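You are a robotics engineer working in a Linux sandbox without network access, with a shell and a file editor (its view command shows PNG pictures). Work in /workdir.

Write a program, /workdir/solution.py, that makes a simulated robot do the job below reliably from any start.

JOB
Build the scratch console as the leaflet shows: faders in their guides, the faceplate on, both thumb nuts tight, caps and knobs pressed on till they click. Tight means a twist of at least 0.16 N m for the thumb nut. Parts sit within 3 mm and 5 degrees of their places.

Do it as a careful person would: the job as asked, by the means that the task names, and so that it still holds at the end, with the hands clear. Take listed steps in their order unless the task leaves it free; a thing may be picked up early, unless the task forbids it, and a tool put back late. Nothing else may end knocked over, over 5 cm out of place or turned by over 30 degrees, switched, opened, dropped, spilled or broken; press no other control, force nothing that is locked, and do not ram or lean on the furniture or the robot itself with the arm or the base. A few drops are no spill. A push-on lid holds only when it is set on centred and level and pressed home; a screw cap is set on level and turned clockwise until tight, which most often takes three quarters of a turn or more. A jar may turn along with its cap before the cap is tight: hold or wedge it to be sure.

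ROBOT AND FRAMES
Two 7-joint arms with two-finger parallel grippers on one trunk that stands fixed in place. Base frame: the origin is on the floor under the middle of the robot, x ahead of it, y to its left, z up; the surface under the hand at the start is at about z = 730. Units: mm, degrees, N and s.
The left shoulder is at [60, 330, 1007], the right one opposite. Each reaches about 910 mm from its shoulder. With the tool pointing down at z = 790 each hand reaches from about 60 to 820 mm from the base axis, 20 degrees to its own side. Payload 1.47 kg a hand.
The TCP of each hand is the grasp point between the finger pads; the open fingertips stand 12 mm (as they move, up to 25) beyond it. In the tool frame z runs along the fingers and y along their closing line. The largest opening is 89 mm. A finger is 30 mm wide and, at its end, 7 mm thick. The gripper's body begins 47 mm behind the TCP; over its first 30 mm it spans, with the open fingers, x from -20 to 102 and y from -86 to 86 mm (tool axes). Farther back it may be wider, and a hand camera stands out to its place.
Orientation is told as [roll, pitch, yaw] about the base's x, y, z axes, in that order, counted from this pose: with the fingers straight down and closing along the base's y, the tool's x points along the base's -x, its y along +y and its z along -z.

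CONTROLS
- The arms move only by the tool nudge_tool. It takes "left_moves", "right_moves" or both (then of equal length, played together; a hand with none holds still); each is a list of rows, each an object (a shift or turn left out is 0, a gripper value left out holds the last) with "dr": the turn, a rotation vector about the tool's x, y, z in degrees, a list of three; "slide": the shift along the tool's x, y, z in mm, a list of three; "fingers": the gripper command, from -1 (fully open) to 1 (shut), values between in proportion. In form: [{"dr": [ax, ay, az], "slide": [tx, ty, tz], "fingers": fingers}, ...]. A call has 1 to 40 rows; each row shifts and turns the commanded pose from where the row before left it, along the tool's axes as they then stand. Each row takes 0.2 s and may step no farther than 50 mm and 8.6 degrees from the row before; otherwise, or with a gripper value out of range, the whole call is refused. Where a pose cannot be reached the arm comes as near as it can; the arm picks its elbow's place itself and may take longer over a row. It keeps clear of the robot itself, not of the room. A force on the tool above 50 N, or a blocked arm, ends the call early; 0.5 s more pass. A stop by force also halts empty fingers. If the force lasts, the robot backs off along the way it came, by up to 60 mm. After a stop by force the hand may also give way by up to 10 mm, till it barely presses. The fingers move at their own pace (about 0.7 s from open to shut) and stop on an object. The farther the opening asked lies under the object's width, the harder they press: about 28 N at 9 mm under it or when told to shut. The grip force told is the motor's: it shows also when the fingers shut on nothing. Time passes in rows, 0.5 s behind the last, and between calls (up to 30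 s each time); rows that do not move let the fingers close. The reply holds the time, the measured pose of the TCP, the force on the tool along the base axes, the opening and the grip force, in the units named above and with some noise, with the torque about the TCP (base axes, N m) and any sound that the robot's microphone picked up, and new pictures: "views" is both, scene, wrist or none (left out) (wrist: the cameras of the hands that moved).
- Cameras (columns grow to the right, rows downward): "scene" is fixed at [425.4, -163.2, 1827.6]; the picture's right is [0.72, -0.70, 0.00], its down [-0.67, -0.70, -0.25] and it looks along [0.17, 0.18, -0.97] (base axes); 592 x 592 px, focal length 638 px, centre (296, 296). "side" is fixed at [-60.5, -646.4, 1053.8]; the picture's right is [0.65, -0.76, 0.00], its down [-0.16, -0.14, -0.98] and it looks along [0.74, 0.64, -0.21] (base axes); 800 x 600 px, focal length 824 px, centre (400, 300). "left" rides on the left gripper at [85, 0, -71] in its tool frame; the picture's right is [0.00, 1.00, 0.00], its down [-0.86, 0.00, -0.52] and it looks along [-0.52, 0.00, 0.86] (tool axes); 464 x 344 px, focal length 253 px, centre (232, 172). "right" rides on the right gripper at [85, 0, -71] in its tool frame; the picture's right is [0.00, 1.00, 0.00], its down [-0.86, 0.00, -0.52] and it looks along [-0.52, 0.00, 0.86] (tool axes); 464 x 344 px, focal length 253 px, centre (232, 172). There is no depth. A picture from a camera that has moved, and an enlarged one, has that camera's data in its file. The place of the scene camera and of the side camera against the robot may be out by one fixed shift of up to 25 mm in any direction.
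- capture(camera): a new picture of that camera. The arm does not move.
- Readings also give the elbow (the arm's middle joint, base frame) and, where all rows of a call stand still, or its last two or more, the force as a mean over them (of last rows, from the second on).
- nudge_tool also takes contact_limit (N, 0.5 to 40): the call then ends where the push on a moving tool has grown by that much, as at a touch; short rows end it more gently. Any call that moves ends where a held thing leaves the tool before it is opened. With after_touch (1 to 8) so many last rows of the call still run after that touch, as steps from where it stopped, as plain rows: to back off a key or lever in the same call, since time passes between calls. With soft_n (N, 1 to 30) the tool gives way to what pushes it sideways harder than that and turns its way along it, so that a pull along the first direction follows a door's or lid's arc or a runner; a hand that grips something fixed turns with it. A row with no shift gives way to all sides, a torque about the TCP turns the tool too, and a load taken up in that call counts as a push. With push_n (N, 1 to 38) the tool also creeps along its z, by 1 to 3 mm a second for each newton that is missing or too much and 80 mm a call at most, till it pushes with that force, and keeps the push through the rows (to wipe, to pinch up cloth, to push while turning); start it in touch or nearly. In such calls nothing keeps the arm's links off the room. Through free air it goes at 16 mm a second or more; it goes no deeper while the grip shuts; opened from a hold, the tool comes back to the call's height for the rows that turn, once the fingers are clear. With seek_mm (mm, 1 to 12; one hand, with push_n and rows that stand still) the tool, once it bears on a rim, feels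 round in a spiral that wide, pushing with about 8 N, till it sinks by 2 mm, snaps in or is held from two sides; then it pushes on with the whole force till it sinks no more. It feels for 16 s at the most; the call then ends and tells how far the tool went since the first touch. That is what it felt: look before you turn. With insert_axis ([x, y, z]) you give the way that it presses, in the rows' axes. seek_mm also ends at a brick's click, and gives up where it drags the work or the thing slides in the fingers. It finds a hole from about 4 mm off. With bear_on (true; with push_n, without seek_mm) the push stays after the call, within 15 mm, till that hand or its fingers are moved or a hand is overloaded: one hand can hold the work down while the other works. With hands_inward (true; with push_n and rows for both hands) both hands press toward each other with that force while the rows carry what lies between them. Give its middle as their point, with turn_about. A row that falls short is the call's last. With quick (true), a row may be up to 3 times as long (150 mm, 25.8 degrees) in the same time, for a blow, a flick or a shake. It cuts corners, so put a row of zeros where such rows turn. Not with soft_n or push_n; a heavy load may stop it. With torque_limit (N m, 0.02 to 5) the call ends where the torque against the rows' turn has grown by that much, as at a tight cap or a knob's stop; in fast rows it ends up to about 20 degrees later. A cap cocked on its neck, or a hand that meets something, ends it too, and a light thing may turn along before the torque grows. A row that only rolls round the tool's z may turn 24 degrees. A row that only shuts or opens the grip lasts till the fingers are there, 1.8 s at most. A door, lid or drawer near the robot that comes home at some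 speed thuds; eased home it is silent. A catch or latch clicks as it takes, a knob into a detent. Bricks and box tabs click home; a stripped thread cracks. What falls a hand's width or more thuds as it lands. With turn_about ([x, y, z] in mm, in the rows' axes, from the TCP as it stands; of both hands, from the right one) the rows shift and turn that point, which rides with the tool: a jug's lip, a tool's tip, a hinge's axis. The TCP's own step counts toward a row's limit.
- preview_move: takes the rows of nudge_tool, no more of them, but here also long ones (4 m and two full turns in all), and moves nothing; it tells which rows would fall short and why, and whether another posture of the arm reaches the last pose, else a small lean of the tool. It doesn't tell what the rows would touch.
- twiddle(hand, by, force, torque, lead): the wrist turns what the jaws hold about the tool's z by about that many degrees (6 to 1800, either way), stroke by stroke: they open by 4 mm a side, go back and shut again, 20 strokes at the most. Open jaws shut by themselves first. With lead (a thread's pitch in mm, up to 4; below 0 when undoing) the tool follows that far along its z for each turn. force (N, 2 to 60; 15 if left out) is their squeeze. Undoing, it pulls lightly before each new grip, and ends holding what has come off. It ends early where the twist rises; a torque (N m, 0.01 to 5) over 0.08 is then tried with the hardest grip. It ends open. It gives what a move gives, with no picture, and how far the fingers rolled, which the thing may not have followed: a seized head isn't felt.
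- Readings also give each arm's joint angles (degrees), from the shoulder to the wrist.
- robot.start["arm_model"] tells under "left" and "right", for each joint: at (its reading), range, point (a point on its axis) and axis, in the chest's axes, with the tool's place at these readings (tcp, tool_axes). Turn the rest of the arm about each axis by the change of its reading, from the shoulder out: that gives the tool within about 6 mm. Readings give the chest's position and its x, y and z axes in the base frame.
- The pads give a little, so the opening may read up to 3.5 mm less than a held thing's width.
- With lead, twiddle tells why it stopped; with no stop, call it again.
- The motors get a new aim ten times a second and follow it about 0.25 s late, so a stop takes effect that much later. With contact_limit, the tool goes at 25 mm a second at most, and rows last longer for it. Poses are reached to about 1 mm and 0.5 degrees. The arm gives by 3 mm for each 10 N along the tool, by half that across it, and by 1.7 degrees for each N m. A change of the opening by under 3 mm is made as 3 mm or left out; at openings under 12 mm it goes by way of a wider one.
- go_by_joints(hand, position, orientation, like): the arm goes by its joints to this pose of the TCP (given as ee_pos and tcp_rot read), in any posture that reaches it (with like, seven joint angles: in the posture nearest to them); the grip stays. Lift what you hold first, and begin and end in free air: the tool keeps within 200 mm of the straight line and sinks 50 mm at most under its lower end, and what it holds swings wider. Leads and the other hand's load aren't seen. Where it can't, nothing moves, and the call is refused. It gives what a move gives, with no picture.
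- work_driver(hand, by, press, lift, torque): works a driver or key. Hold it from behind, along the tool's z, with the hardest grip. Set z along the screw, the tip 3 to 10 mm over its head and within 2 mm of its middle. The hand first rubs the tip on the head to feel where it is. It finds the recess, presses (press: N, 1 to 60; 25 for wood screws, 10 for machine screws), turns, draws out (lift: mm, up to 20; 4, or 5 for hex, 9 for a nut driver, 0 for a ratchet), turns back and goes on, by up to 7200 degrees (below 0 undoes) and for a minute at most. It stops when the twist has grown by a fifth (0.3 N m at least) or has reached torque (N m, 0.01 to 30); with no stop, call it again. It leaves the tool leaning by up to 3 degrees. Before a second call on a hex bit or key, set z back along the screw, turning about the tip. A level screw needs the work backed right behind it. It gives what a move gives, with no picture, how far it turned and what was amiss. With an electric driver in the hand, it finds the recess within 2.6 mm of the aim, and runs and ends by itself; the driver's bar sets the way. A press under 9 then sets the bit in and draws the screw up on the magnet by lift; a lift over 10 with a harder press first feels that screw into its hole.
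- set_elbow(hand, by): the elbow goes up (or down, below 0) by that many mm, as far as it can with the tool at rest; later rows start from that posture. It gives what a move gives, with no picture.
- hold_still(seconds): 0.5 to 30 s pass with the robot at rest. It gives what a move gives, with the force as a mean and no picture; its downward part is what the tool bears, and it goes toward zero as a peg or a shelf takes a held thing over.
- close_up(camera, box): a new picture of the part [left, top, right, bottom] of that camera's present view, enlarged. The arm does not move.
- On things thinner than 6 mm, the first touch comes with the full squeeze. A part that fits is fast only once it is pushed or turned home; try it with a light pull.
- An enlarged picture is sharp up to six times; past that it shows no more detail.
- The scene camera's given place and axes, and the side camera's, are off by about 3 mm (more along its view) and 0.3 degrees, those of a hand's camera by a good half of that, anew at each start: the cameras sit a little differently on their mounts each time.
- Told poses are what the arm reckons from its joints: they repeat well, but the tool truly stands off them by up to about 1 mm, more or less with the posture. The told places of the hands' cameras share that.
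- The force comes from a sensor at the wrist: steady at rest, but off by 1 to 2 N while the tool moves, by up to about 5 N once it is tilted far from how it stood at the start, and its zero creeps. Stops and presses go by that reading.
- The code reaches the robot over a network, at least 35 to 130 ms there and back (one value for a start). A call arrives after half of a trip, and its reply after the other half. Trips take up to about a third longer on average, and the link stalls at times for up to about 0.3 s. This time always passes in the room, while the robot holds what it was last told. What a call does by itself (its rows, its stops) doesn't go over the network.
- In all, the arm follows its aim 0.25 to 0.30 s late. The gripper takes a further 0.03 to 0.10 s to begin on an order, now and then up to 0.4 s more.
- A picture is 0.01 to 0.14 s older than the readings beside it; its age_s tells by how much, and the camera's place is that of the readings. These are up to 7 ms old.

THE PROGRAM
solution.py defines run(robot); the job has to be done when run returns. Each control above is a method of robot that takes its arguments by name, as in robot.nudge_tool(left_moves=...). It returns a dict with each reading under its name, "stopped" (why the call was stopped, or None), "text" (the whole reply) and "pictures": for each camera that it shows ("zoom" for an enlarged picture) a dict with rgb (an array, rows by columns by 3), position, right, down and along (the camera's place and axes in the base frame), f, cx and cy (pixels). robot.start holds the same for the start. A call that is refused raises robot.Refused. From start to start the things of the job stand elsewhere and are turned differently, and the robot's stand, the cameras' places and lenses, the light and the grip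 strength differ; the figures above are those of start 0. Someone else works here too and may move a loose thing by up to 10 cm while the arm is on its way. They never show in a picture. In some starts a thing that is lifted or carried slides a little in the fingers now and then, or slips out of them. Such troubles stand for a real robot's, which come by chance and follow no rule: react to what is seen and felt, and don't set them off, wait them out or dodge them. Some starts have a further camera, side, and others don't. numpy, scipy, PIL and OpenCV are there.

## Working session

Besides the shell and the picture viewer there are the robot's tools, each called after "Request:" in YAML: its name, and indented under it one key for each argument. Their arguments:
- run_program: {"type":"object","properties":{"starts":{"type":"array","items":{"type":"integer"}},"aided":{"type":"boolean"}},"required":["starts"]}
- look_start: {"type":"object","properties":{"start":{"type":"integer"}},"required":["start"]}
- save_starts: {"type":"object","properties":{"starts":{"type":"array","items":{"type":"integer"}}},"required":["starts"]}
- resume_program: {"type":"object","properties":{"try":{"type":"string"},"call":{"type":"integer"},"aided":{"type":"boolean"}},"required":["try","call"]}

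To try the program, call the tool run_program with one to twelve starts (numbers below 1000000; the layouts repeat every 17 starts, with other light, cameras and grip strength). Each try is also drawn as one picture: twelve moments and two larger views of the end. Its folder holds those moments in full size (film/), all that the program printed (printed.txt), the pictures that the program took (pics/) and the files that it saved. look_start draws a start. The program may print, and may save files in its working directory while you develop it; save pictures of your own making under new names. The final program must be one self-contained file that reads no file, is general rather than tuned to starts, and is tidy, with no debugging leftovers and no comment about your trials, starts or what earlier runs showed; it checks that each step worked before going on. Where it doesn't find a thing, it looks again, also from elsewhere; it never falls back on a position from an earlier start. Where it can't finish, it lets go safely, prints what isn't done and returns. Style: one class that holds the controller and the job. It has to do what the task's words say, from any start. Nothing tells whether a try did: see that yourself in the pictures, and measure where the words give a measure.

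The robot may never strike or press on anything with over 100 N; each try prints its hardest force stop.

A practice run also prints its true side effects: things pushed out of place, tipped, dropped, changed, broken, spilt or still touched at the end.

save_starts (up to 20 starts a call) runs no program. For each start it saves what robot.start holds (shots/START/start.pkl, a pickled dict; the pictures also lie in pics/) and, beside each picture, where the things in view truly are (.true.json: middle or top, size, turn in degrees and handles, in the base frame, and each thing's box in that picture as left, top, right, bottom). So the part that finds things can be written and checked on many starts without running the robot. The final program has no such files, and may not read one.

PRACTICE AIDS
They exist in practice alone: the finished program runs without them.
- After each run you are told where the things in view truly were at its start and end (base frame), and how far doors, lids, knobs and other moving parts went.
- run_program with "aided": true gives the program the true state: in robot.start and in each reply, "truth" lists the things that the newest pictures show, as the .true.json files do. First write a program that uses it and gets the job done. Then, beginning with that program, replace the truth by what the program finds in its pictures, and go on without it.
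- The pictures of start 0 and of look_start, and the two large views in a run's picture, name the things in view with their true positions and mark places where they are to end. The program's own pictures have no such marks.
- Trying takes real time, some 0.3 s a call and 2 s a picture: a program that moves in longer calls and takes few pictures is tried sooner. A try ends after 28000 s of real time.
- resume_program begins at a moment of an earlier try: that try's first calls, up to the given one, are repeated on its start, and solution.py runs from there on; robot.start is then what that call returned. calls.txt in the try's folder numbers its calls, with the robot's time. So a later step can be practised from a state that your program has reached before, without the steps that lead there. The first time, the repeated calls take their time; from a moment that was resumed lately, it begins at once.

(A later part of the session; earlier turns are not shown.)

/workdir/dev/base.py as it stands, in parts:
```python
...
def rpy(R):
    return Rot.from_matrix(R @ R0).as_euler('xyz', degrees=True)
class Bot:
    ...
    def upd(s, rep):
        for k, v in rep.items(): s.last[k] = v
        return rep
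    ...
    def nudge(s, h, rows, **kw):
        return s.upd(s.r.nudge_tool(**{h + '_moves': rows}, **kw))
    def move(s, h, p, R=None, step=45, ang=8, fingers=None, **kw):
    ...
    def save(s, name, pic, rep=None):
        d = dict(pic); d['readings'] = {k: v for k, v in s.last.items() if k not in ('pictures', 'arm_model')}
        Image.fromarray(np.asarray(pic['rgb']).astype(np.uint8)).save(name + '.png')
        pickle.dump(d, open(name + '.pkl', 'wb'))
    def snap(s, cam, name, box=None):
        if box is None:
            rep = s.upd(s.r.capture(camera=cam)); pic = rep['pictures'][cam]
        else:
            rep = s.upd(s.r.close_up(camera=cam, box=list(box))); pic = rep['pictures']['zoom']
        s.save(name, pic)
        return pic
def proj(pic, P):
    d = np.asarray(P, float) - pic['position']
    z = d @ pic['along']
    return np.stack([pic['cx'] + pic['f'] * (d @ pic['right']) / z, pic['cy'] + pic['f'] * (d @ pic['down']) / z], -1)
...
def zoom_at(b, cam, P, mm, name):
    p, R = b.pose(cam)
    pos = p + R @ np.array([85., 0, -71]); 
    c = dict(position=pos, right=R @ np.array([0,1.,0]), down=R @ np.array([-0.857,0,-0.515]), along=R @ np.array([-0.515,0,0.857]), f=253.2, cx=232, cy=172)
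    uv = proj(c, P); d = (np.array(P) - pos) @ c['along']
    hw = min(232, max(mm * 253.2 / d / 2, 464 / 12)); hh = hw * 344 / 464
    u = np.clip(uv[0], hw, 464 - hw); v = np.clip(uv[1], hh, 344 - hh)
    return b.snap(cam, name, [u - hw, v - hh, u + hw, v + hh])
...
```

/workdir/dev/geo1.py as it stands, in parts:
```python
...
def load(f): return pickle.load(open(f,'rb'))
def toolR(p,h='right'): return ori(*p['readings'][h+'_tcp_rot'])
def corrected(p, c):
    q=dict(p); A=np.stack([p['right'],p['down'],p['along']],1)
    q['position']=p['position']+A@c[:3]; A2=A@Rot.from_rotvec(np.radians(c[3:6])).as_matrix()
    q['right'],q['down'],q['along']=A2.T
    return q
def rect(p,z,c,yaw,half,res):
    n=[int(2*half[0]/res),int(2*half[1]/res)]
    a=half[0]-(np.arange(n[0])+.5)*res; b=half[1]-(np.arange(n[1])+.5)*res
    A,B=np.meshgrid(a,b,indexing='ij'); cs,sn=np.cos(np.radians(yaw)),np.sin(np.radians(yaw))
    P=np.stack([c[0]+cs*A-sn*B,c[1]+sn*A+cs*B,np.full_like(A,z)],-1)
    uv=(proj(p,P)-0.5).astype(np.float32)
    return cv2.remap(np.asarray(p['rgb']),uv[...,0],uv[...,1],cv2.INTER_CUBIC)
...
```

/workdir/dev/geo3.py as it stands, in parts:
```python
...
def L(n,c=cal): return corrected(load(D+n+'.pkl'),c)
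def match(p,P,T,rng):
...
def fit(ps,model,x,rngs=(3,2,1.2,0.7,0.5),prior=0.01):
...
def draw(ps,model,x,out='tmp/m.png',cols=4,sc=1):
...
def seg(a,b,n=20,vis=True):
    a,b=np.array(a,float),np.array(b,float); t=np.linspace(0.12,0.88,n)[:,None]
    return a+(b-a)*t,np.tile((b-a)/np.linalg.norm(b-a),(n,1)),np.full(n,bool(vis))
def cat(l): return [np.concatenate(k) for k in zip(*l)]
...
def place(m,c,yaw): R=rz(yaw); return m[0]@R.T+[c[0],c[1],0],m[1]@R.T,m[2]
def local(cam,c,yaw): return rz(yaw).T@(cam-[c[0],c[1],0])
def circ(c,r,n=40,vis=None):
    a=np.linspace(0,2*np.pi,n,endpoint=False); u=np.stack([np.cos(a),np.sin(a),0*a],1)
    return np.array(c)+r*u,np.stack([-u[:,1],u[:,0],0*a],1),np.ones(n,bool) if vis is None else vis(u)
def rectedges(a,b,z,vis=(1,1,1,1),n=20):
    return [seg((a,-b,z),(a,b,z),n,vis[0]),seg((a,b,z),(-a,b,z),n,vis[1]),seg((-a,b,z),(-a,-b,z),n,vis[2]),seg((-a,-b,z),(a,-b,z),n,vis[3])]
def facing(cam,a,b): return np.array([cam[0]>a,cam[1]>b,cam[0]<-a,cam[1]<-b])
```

View /workdir/tmp/m.png

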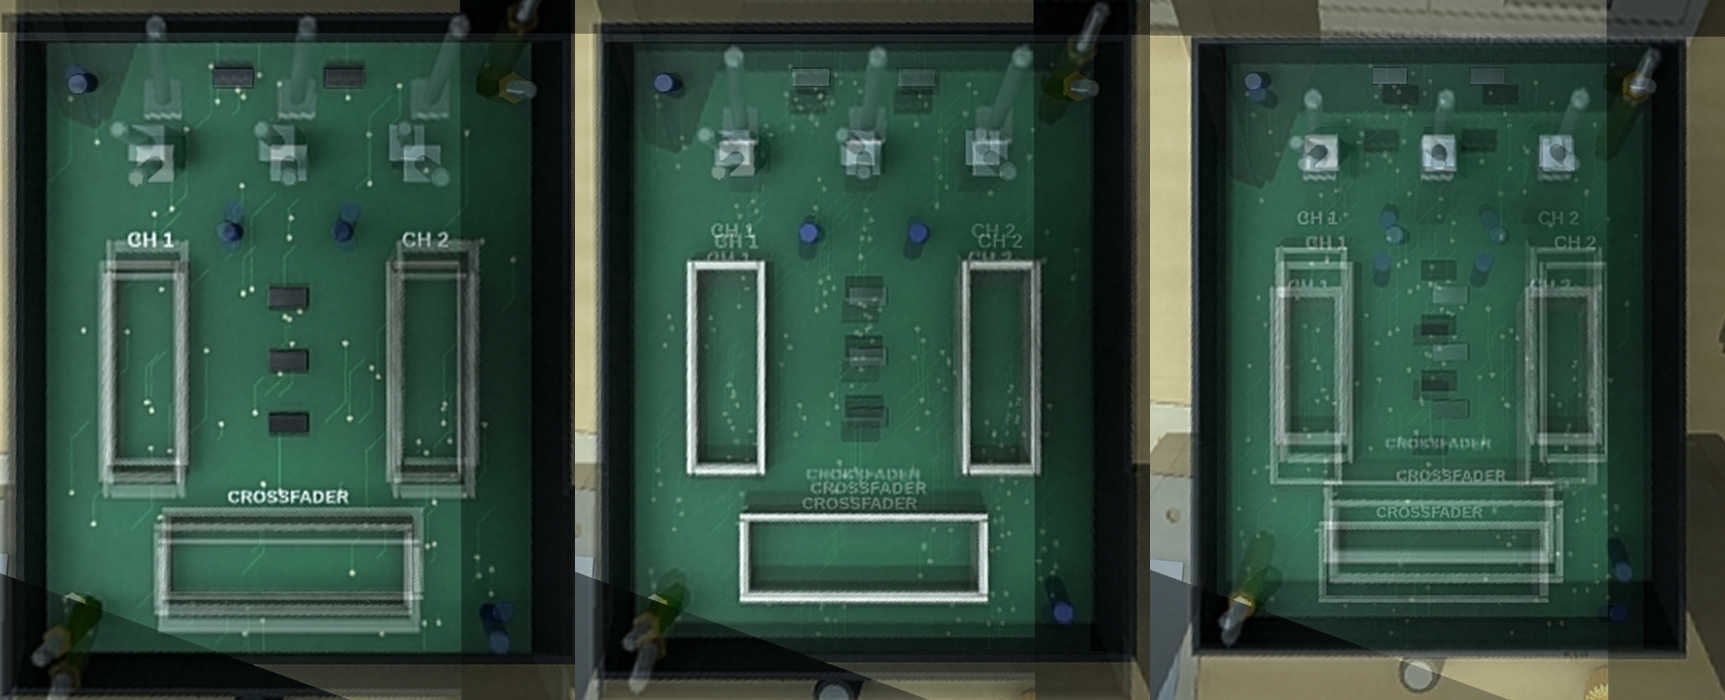

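```bash
cd /workdir; cat > dev/g5.py <<'EOF'
from geo3 import *
C=np.array([580,-50.])
def guide(x,cam):
    cx,cy,a,b,zt,zb,ai,bi=x; c=C+[cx,cy]; l=local(cam,c,0); f=facing(l,a,b)
    fi=facing(l,ai,bi)
    return place(cat(rectedges(a,b,zt,~f)+rectedges(a,b,zb,f)+rectedges(ai,bi,zb,~fi)+rectedges(ai,bi,zt-1.5,fi)),c,0)
for i,x in ((0,[-83,0,17,49,784,774,14.4,46.4]),(1,[-7,-55,42,15,784,774,39.4,12.4]),(2,[-7,55,42,15,784,774,39.4,12.4])):
    ps=[L('v%d_%d'%(k,i)) for k in range(8)]; x=fit(ps,guide,x,rngs=(1.5,1,0.7,0.5))
def rim(x,cam):
    cx,cy,a,b,zt,zb,yaw=x; c=C+[cx,cy]; l=local(cam,c,yaw); f=facing(l,a,b)
    return place(cat(rectedges(a,b,zt,~f,40)+rectedges(a-3,b-3,zb,~f,40)),c,yaw)
ps=[L('v%d'%k) for k in range(8)]; x=fit(ps,rim,[0,0,125,100,798,774,0])
def pot(x,cam):
    cx,cy,a,zt,r,zs=x; c=C+[cx,cy]; l=local(cam,c,0); d=l[:2]/np.hypot(*l[:2]); s=np.array([-d[1],d[0],0])*r
    return place(cat(rectedges(a,a,zt,n=10)+[seg(s+[0,0,zt+2],s+[0,0,zs-1],10),seg(-s+[0,0,zt+2],-s+[0,0,zs-1],10),circ((0,0,zs),r-1,20),circ((0,0,zs-1),r,20,lambda u:u[:,:2]@d<0)]),c,0)
ps=[L('v%d_3'%k) for k in range(8)]
for y in (-47,0,47): x=fit(ps,pot,[78,y,7,795,3,816],rngs=(2,1,0.7,0.5))
draw(ps,pot,x,'tmp/m.png')
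def stud(x,cam):
    cx,cy,r,zs=x; c=C+[cx,cy]; l=local(cam,c,0); d=l[:2]/np.hypot(*l[:2]); s=np.array([-d[1],d[0],0])*r
    return place(cat([seg(s+[0,0,799],s+[0,0,zs-1],10),seg(-s+[0,0,799],-s+[0,0,zs-1],10),circ((0,0,zs-0.7),r,30,lambda u:u[:,:2]@d<0)]),c,0)
ps=[L('v%d_4'%k) for k in range(8)]; x=fit(ps,stud,[105,-80,3,807],rngs=(2,1,0.7,0.5)); draw(ps,stud,x,'tmp/m2.png')
ps=[L('v%d_5'%k) for k in range(8)]; x=fit(ps,stud,[-105,80,3,807],rngs=(2,1,0.7,0.5))
Image.fromarray(np.vstack([np.array(Image.open('tmp/m.png')),np.array(Image.open('tmp/m2.png'))])).save('tmp/m.png')
print('parts')
def fader(x,cam):
    cx,cy,yaw,a,b,zt,sa,sb,la,lb,lz,lo,ab,bb,zb=x; l=local(cam,(cx,cy),yaw); f=facing(l,a,b)
    lev=cat(rectedges(lb,la,lz,~facing(l,lb,la),n=6)+[seg((i*lb,j*la,zt+2),(i*lb,j*la,lz),10,(l[0]*i>lb)!=(l[1]*j>la)) for i in (-1,1) for j in (-1,1)]); lev[0]=lev[0]+[0,lo,0]
    return place(cat(rectedges(a,b,zt)+rectedges(sa,sb,zt)+rectedges(ab,bb,zb,f)+[lev]),(cx,cy),yaw)
ps=[L('p0_%d'%k) for k in range(4)]; x=fit(ps,fader,[425,-326,134,12,39,751,1.7,26,3,1.2,773,0,12,39,730],rngs=(2,1.5,1,0.7,0.5)); draw(ps,fader,x,'tmp/a1.png')
ps=[L('p1_%d'%k) for k in range(4)]; x=fit(ps,fader,[631,-349,44,14,46,751,1.7,26,3,1.2,773,0,14,46,730],rngs=(2,1.5,1,0.7,0.5)); draw(ps,fader,x,'tmp/a2.png')
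def knob(x,cam):
    cx,cy,rd,zd,rt,zt,rb,zb=x; l=local(cam,(cx,cy),0); d=l[:2]/np.hypot(*l[:2]); s=np.array([-d[1],d[0],0])
    return place(cat([circ((0,0,zd),rd),circ((0,0,zt),rt,40,lambda u:u[:,:2]@d<-0.2),circ((0,0,zb),rb,40,lambda u:u[:,:2]@d>0.2),seg(s*rt+[0,0,zt],s*rb+[0,0,zb]),seg(-s*rt+[0,0,zt],-s*rb+[0,0,zb])]),(cx,cy),0)
ps=[L('p4_%d'%k) for k in range(4)]; x=fit(ps,knob,[617,-476,6.5,750,10,747,10.5,730],rngs=(2,1.5,1,0.7,0.5)); draw(ps,knob,x,'tmp/a3.png')
def nut(x,cam):
    cx,cy,rt,zt,rb,zb=x; l=local(cam,(cx,cy),0); d=l[:2]/np.hypot(*l[:2]); s=np.array([-d[1],d[0],0])
    return place(cat([circ((0,0,zt),rt,80,lambda u:u[:,:2]@d<-0.1),circ((0,0,zb),rb,80,lambda u:u[:,:2]@d>0.1),seg(s*rt+[0,0,zt],s*rb+[0,0,zb]),seg(-s*rt+[0,0,zt],-s*rb+[0,0,zb])]),(cx,cy),0)
ps=[L('p3_%d'%k) for k in range(4)]; x=fit(ps,nut,[398,-121,11.7,747,11.7,735],rngs=(2,1.5,1,0.7,0.5)); draw(ps,nut,x,'tmp/a4.png')
Image.fromarray(np.vstack([np.array(Image.open('tmp/a%d.png'%i)) for i in (1,2,3,4)])).save('tmp/m2.png')
EOF
python3 dev/g5.py
```

```text
[-82.84  -0.52  17.36  49.3  784.65 773.89  14.32  46.24] n 944 med 0.056 in 0.93
[ -6.93 -55.36  42.32  15.38 784.84 773.97  39.31  12.39] n 1087 med 0.082 in 0.92
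[ -6.94  54.43  42.34  15.41 784.58 773.89  39.26  12.29] n 927 med 0.057 in 0.94
[  1.    -0.54 124.89  99.92 796.31 774.     0.03] n 1708 med 0.097 in 0.77
[ 78.91 -48.22   6.78 794.15   3.01 816.86] n 457 med 0.114 in 0.75
[ 78.88  -0.34   6.64 794.27   3.   816.77] n 561 med 0.109 in 0.71
[ 78.67  47.52   6.57 794.58   3.   816.89] n 412 med 0.115 in 0.74
[105.87 -80.18   3.02 807.19] n 179 med 0.068 in 0.94
[-103.71   79.3     3.03  806.92] n 144 med 0.034 in 0.99
parts
[ 425.83 -326.69  134.11   11.52   38.46  752.77    1.76   25.96    2.93    1.29  773.15   -0.02    8.21   39.13  724.12] n 777 med 0.087 in 0.80
[ 631.86 -349.4    43.64   13.7    45.54  752.49    1.7    29.      2.97    1.2   773.06    0.05   17.71   41.87  753.69] n 818 med 0.063 in 0.87
[ 617.93 -476.67    6.62  750.38   10.47  747.79   10.51  730.44] n 469 med 0.108 in 0.83
[ 398.78 -121.47   11.22  749.07   11.45  735.73] n 401 med 0.153 in 0.62
```

View /workdir/tmp/m2.png

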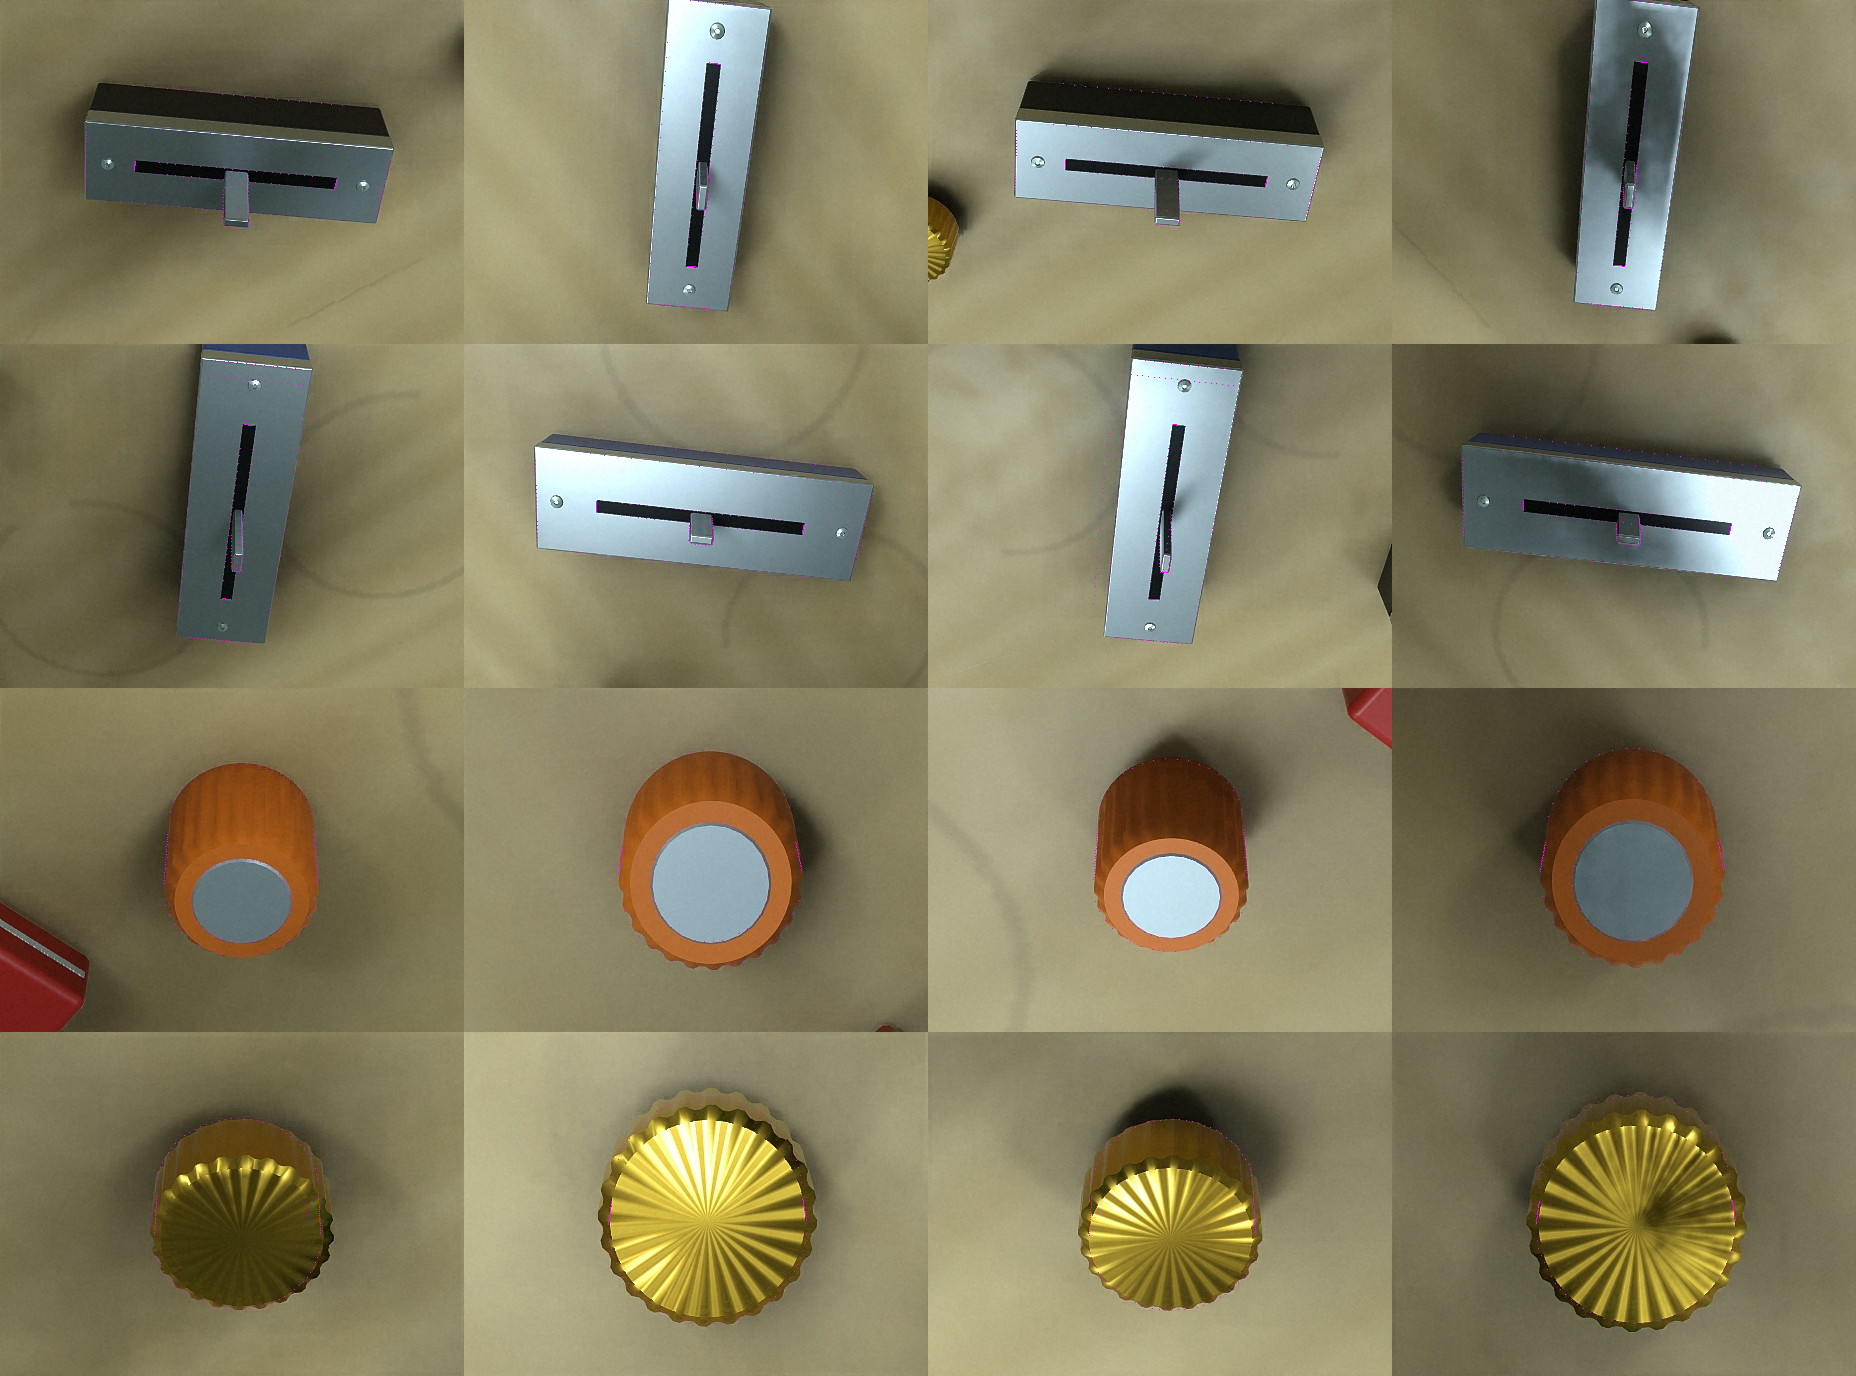

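```bash
cd /workdir
cat > dev/g6.py <<'EOF'
from geo3 import *
import geo3
C=np.array([389,192.]); 
raw=[load(D+'f%d_%d.pkl'%(i,j)) for i in range(4) for j in range(5)]
def plate(x,cam):
    cx,cy,yaw,z,rp,rs,sa,sb,ca,cb,ma,mb,mx,mz=x[:14]; c=C+[cx,cy]; l=local(cam,c,yaw); f=facing(l,125,100); m=[]
    m+=rectedges(125,100,z,~f,40)
    for p,r in (((78,0),rp),((78,48),rp),((78,-48),rp),((105,-80),rs),((-105,80),rs)): m.append(circ((p[0],p[1],z),r,16,lambda u:u[:,:2]@(l[:2]-p)>0))
    for p,a,b in (((-8,55),sa,sb),((-8,-55),sa,sb),((-84,0),cb,ca)):
        e=cat(rectedges(a,b,z,facing(l-[p[0],p[1],0],0,0),10)); e[0]=e[0]+[p[0],p[1],0]; m.append(e)
    e=cat(rectedges(ma,mb,mz,~facing(l-[mx,0,0],ma,mb),14)+rectedges(ma,mb,z,facing(l-[mx,0,0],ma,mb),14)); e[0]=e[0]+[mx,0,0]; m.append(e)
    return place(cat(m),c,yaw)
x=np.array([0,0,174,732,4,4,27,3,30,3,35,15,0,750.]); c=np.zeros(6)
for rng in (5,4,3,2,1.5,1,0.7,0.5):
    M=[]
    for p in raw:
        q=corrected(p,c); P,T,vis=plate(x,q['position']); m,n,ok,sc=match(q,P,T,rng); M.append((m,n,ok&vis,sc))
    def res(y): return np.concatenate([(((proj(corrected(p,y[14:]),plate(y,p['position'])[0])-m)*n).sum(1)*sc)[ok] for p,(m,n,ok,sc) in zip(raw,M)]+[y[14:17]*0.3,y[17:]*2])
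    s=least_squares(res,np.r_[x,c],loss='cauchy',f_scale=rng/4,max_nfev=8); x,c=s.x[:14],s.x[14:]
    print(x,c,np.median(abs(s.fun)))
im=np.median([rect(corrected(p,c),x[3],C+x[:2],x[2],(130,105),0.3) for p in [load(D+'f%d.pkl'%i) for i in range(4)]],0).astype(np.uint8)
Image.fromarray(im).save('tmp/m.png')
draw([corrected(raw[i],c) for i in (0,5,6,13)],plate,x,'tmp/m2.png')
def rbox(h,r,cam,n=25):
    out=[]
    for k in range(3):
        i,j=(k+1)%3,(k+2)%3
        for si in (-1,1):
            for sj in (-1,1):
                c=np.zeros(3); c[i]=si*(h[i]-r); c[j]=sj*(h[j]-r); d=cam-c; d[k]=0; u=np.zeros(3); u[i],u[j]=-d[j],d[i]; u/=np.linalg.norm(u)
                if u[i]*si+u[j]*sj<0: u=-u
                e=np.zeros(3); e[k]=h[k]; out.append(seg(c+r*u-e,c+r*u+e,n,u[i]*si>=0 and u[j]*sj>=0))
    return cat(out)
def cap(x,cam):
    cx,cy,yaw,a,b,hz,r,z=x; l=local(cam,(cx,cy),yaw); m=rbox((a,b,hz),r,l-[0,0,z]); m[0]=m[0]+[0,0,z]
    return place(m,(cx,cy),yaw)
ps=[L('p2_%d'%k) for k in range(4)]; x=fit(ps,cap,[456.8,-479.5,55,11,9.5,6,1.5,736],rngs=(2,1.5,1,0.7,0.5),prior=0.1); draw(ps,cap,x,'tmp/a1.png')
Image.fromarray(np.vstack([np.array(Image.open(f)) for f in ('tmp/m2.png','tmp/a1.png')])).save('tmp/m2.png')
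EOF
python3 dev/g6.py
```

```text
[ -1.87  -0.58 174.18 732.6    3.96   3.81  26.5    2.78  29.81   2.79  33.31  14.63   0.55 749.56] [ 0.1  -0.09  0.12  0.02  0.01  0.01] 0.2660046988889316
[ -1.65  -0.62 174.21 732.93   4.34   3.5   26.33   2.78  29.28   2.78  33.67  14.61   0.05 750.08] [ 0.7  -0.15 -0.06 -0.03 -0.09 -0.06] 0.11355966338206458
[ -1.64  -0.63 174.16 734.86   4.33   3.54  26.33   2.77  29.34   2.8   33.76  14.64  -0.03 751.96] [ 0.66  0.77 -1.74 -0.05 -0.09 -0.01] 0.10241388175707007
[ -1.61  -0.6  174.12 765.49   4.33   3.54  26.37   2.77  29.32   2.8   33.81  14.7   -0.02 782.36] [  0.7   16.3  -27.98  -0.12  -0.11   0.03] 0.09425845483638193
[ -1.62  -0.6  174.11 767.98   4.33   3.53  26.38   2.76  29.32   2.8   33.82  14.73  -0.03 784.79] [  0.68  17.54 -30.13  -0.13  -0.1    0.03] 0.09146756560915892
[ -1.62  -0.61 174.11 767.4    4.32   3.52  26.38   2.74  29.32   2.8   33.83  14.75  -0.03 784.16] [  0.64  17.22 -29.63  -0.14  -0.1    0.04] 0.08850967251529612
[ -1.61  -0.62 174.12 767.28   4.31   3.52  26.39   2.72  29.32   2.8   33.84  14.77  -0.02 784.02] [  0.58  17.18 -29.53  -0.14  -0.08   0.04] 0.08348110248616901
[ -1.61  -0.63 174.13 766.62   4.31   3.52  26.39   2.7   29.32   2.81  33.85  14.77  -0.02 783.33] [  0.51  16.89 -28.96  -0.12  -0.07   0.03] 0.07864546666517849
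[ 456.45 -479.23   55.08   11.05    9.55    6.41    1.97  736.72] n 608 med 0.048 in 0.96
```

View /workdir/tmp/m.png

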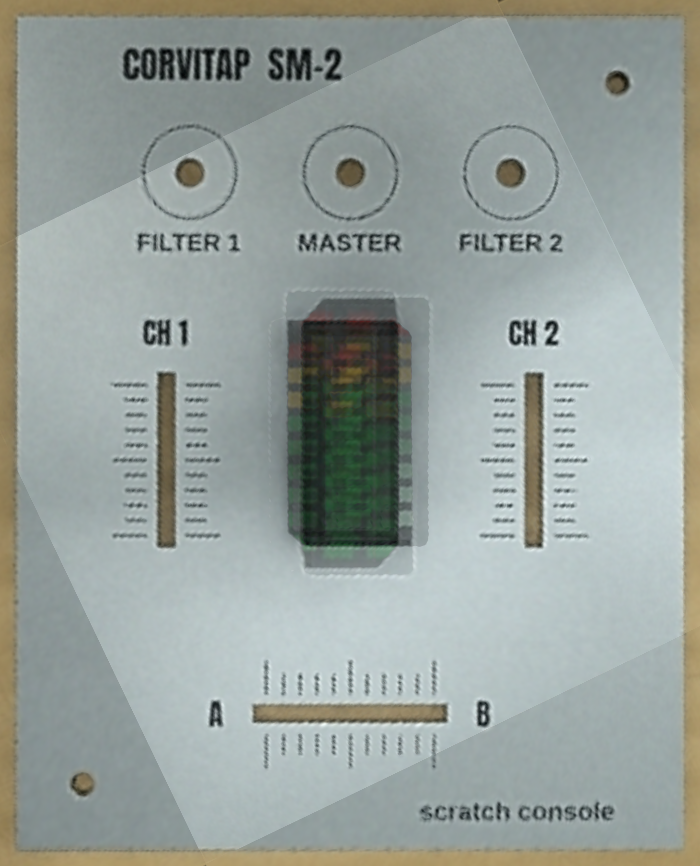

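View /workdir/tmp/m2.png

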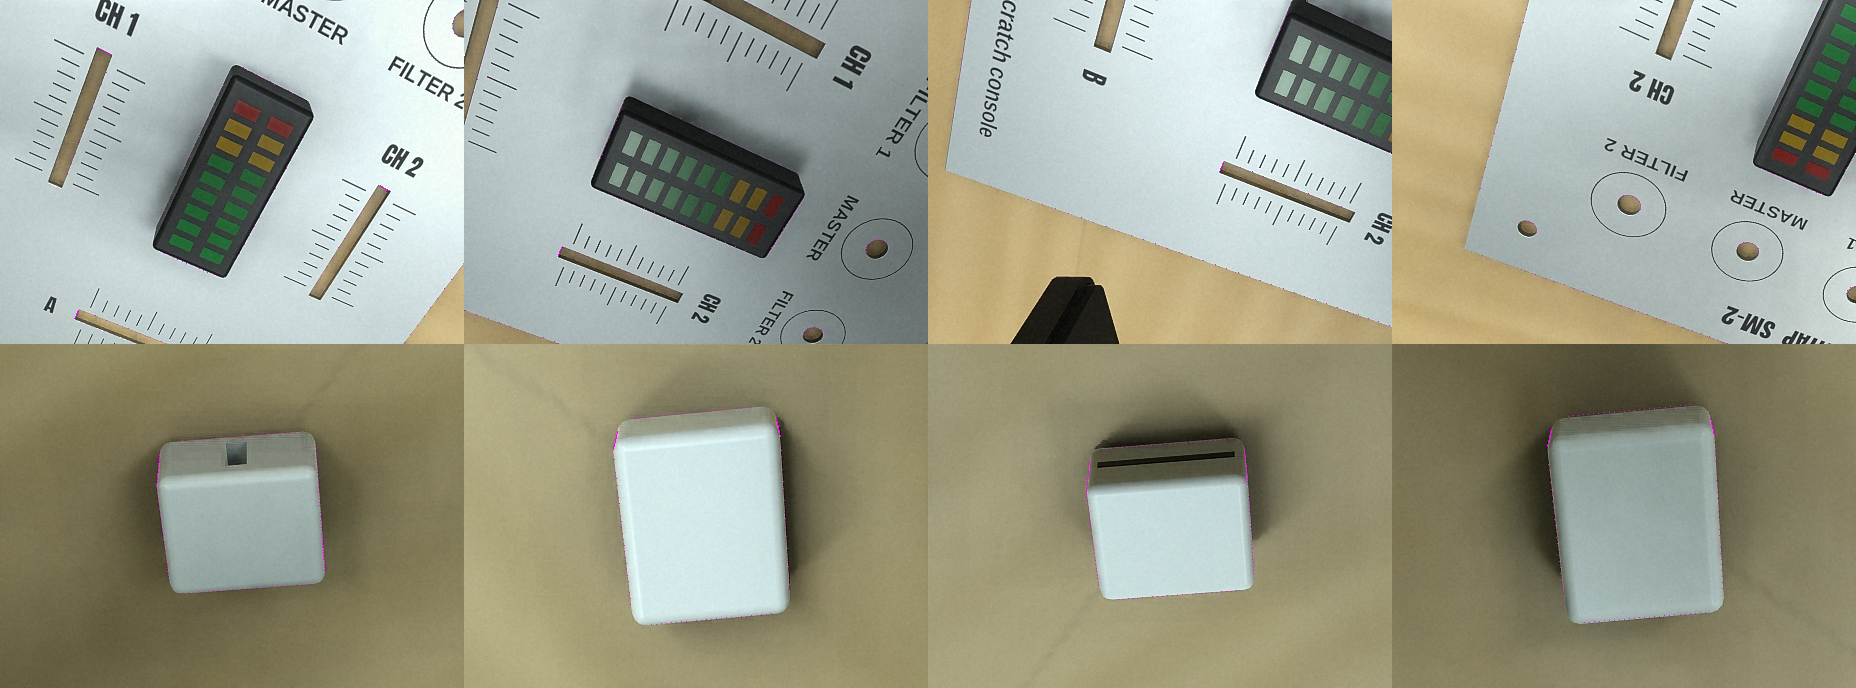

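```bash
cd /workdir
cat > dev/g7.py <<'EOF'
from geo1 import *
import glob
np.set_printoptions(suppress=True,linewidth=170,precision=2)
a=np.radians(31.16); M=np.array([[0,-np.cos(a),-np.sin(a)],[1,0,0],[0,-np.sin(a),np.cos(a)]])
for n in ['v%d'%i for i in range(8)]+['p%d_%d'%(i,j) for i in range(5) for j in (0,2)]+['f%d'%i for i in range(4)]:
    p=load('runs/005_start9/%s.pkl'%n); h='left' if n[0]=='f' else 'right'; R=toolR(p,h); A=np.stack([p['right'],p['down'],p['along']],1)
    print(n,np.array(p['readings'][h+'_ee_pos']),p['position']-A@M.T@[85,0,-71]-p['readings'][h+'_ee_pos'],np.degrees(Rot.from_matrix(A@M.T@R.T).as_rotvec()),np.degrees(Rot.from_matrix(R.T@A@M.T).as_rotvec()))
EOF
python3 dev/g7.py
```

```text
v0 [550.1 -49.8 900. ] [ 0.82 -0.37  0.02] [-0.03 -0.   -0.05] [ 0.03 -0.01  0.05]
v1 [579.7 -20.2 879.8] [ 0.51 -0.18 -0.36] [-0.03  0.01 -0.12] [ 0.01 -0.03  0.12]
v2 [610.3 -50.4 900.2] [ 0.71 -0.08 -0.31] [-0.07 -0.01 -0.05] [-0.07  0.01  0.05]
v3 [579.8 -80.2 880.1] [ 1.03 -0.05 -0.26] [-0.04 -0.04 -0.12] [0.04 0.04 0.12]
v4 [610.  -19.8 959.8] [ 0.8  -0.17 -0.28] [-0.05 -0.04 -0.11] [0.04 0.05 0.11]
v5 [509.9 -50.  880.2] [ 1.01  0.01 -0.21] [-0.05  0.01 -0.08] [-0.06  0.01  0.08]
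v6 [ 549.4 -110.2  870.4] [ 0.81 -0.2  -0.33] [-0.05 -0.01 -0.04] [-0.01 -0.05  0.04]
v7 [650.1 -70.1 869.9] [ 0.74 -0.19 -0.21] [-0.02 -0.02 -0.07] [ 0.01 -0.03  0.07]
p0_0 [ 405.7 -309.8  850.1] [ 0.82 -0.32 -0.43] [-0.03  0.   -0.1 ] [ 0.03 -0.02  0.1 ]
p0_2 [ 444.3 -342.   849.7] [ 0.77 -0.07 -0.39] [-0.06 -0.04 -0.06] [-0.02  0.07  0.06]
p1_0 [ 611.6 -333.5  849.8] [ 0.52 -0.12 -0.27] [-0.1   0.01 -0.1 ] [ 0.08 -0.05  0.1 ]
p1_2 [ 650.4 -364.9  850.5] [ 1.04 -0.22 -0.68] [-0.04 -0.04 -0.06] [-0.01  0.06  0.06]
p2_0 [ 437.2 -462.8  849.8] [ 0.64 -0.4  -0.16] [-0.11 -0.03 -0.07] [ 0.07 -0.09  0.07]
p2_2 [ 475.5 -494.8  850.1] [ 0.99 -0.24 -0.33] [-0.06 -0.06 -0.02] [-0.    0.08  0.02]
p3_0 [ 378.7 -105.   850.3] [ 0.97  0.02 -0.22] [-0.   -0.02 -0.08] [-0.01 -0.02  0.08]
p3_2 [ 416.9 -137.2  849.9] [ 1.15 -0.17 -0.32] [-0.06 -0.06 -0.08] [-0.01  0.08  0.08]
p4_0 [ 598.2 -460.3  850.3] [ 0.49 -0.18 -0.35] [-0.    0.01 -0.13] [0.01 0.   0.13]
p4_2 [ 636.3 -492.4  849.9] [ 0.95 -0.26 -0.51] [-0.09 -0.02 -0.01] [-0.05  0.07  0.01]
f0 [388.9 191.8 899.8] [-1.07  0.28  0.02] [-0.01 -0.02 -0.09] [ 0.02 -0.02  0.09]
f1 [388.9 191.9 859.9] [-0.87  0.45  0.07] [-0.01 -0.05 -0.06] [0.04 0.02 0.06]
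f2 [388.9 192.1 899.8] [-1.01  0.27  0.19] [-0.06 -0.03 -0.07] [-0.07  0.    0.07]
f3 [389.3 191.9 859.8] [-0.91  0.51  0.13] [-0.1   0.01 -0.06] [ 0.04 -0.09  0.06]
```

```bash
cd /workdir; mkdir -p src; cat > dev/e5.py <<'EOF'
def toolR(h, lean=0):
    return Rot.from_euler('z', h, degrees=True).as_matrix() @ np.diag([1., -1, -1]) @ Rot.from_euler('y', lean, degrees=True).as_matrix()
def azim(h, p): return np.degrees(np.arctan2(p[1] + (330 if h == 'right' else -330), p[0] - 60))
def go(b, h, p, R):
    az = azim(h, p); hd = np.degrees(np.arctan2(R[1,0], R[0,0])); rel = (hd - az + 180) % 360 - 180
    like = [az, 30, 0, 90, 0, 60, -rel] if h == 'right' else [-az, 30, 0, 90, 0, 60, rel]
    b.upd(b.r.go_by_joints(hand=h, position=list(map(float, p)), orientation=rpy(R).tolist(), like=like))
    L = b.last; print('go', np.round(p), L[h + '_ee_pos'], L[h + '_joint angles'], L['clock'], L['stopped'])
def look(b, h, xy, height, joints=False):
    R = toolR(azim(h, xy), 31.16); p = np.r_[xy[:2], 730 + height] - R @ [85, 0, -71]
    if joints: go(b, h, p, R)
    else: b.move(h, p, R)
    b.nudge(h, [dict()])
def run(robot):
    b = Bot(robot)
    json.dump(robot.start['truth'], open('truth.json', 'w'))
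    look(b, 'left', (540, 350), 380, True); b.snap('left', 's4')
    go(b, 'left', (380, 480, 1000), toolR(25))
    look(b, 'right', (480, 0), 380, True); b.snap('right', 's0')
    look(b, 'right', (720, -20), 380); b.snap('right', 's1')
    look(b, 'right', (740, -370), 380); b.snap('right', 's2')
    look(b, 'right', (480, -380), 380); b.snap('right', 's3')
    json.dump(b.last['truth'], open('truth2.json', 'w'))
    done = []
    for k, t in enumerate(robot.start['truth']):
        if t['name'] in ('faceplate', 'console chassis', 'console leaflet'): continue
        look(b, 'right', t['centre'], 250); b.snap('right', 'i%d' % k)
        zoom_at(b, 'right', t['centre'], 150 if t['name'].endswith('fader') else 70, 'z%d' % k)
EOF
cat dev/base.py dev/e5.py > solution.py
```

```text
(no output)
```

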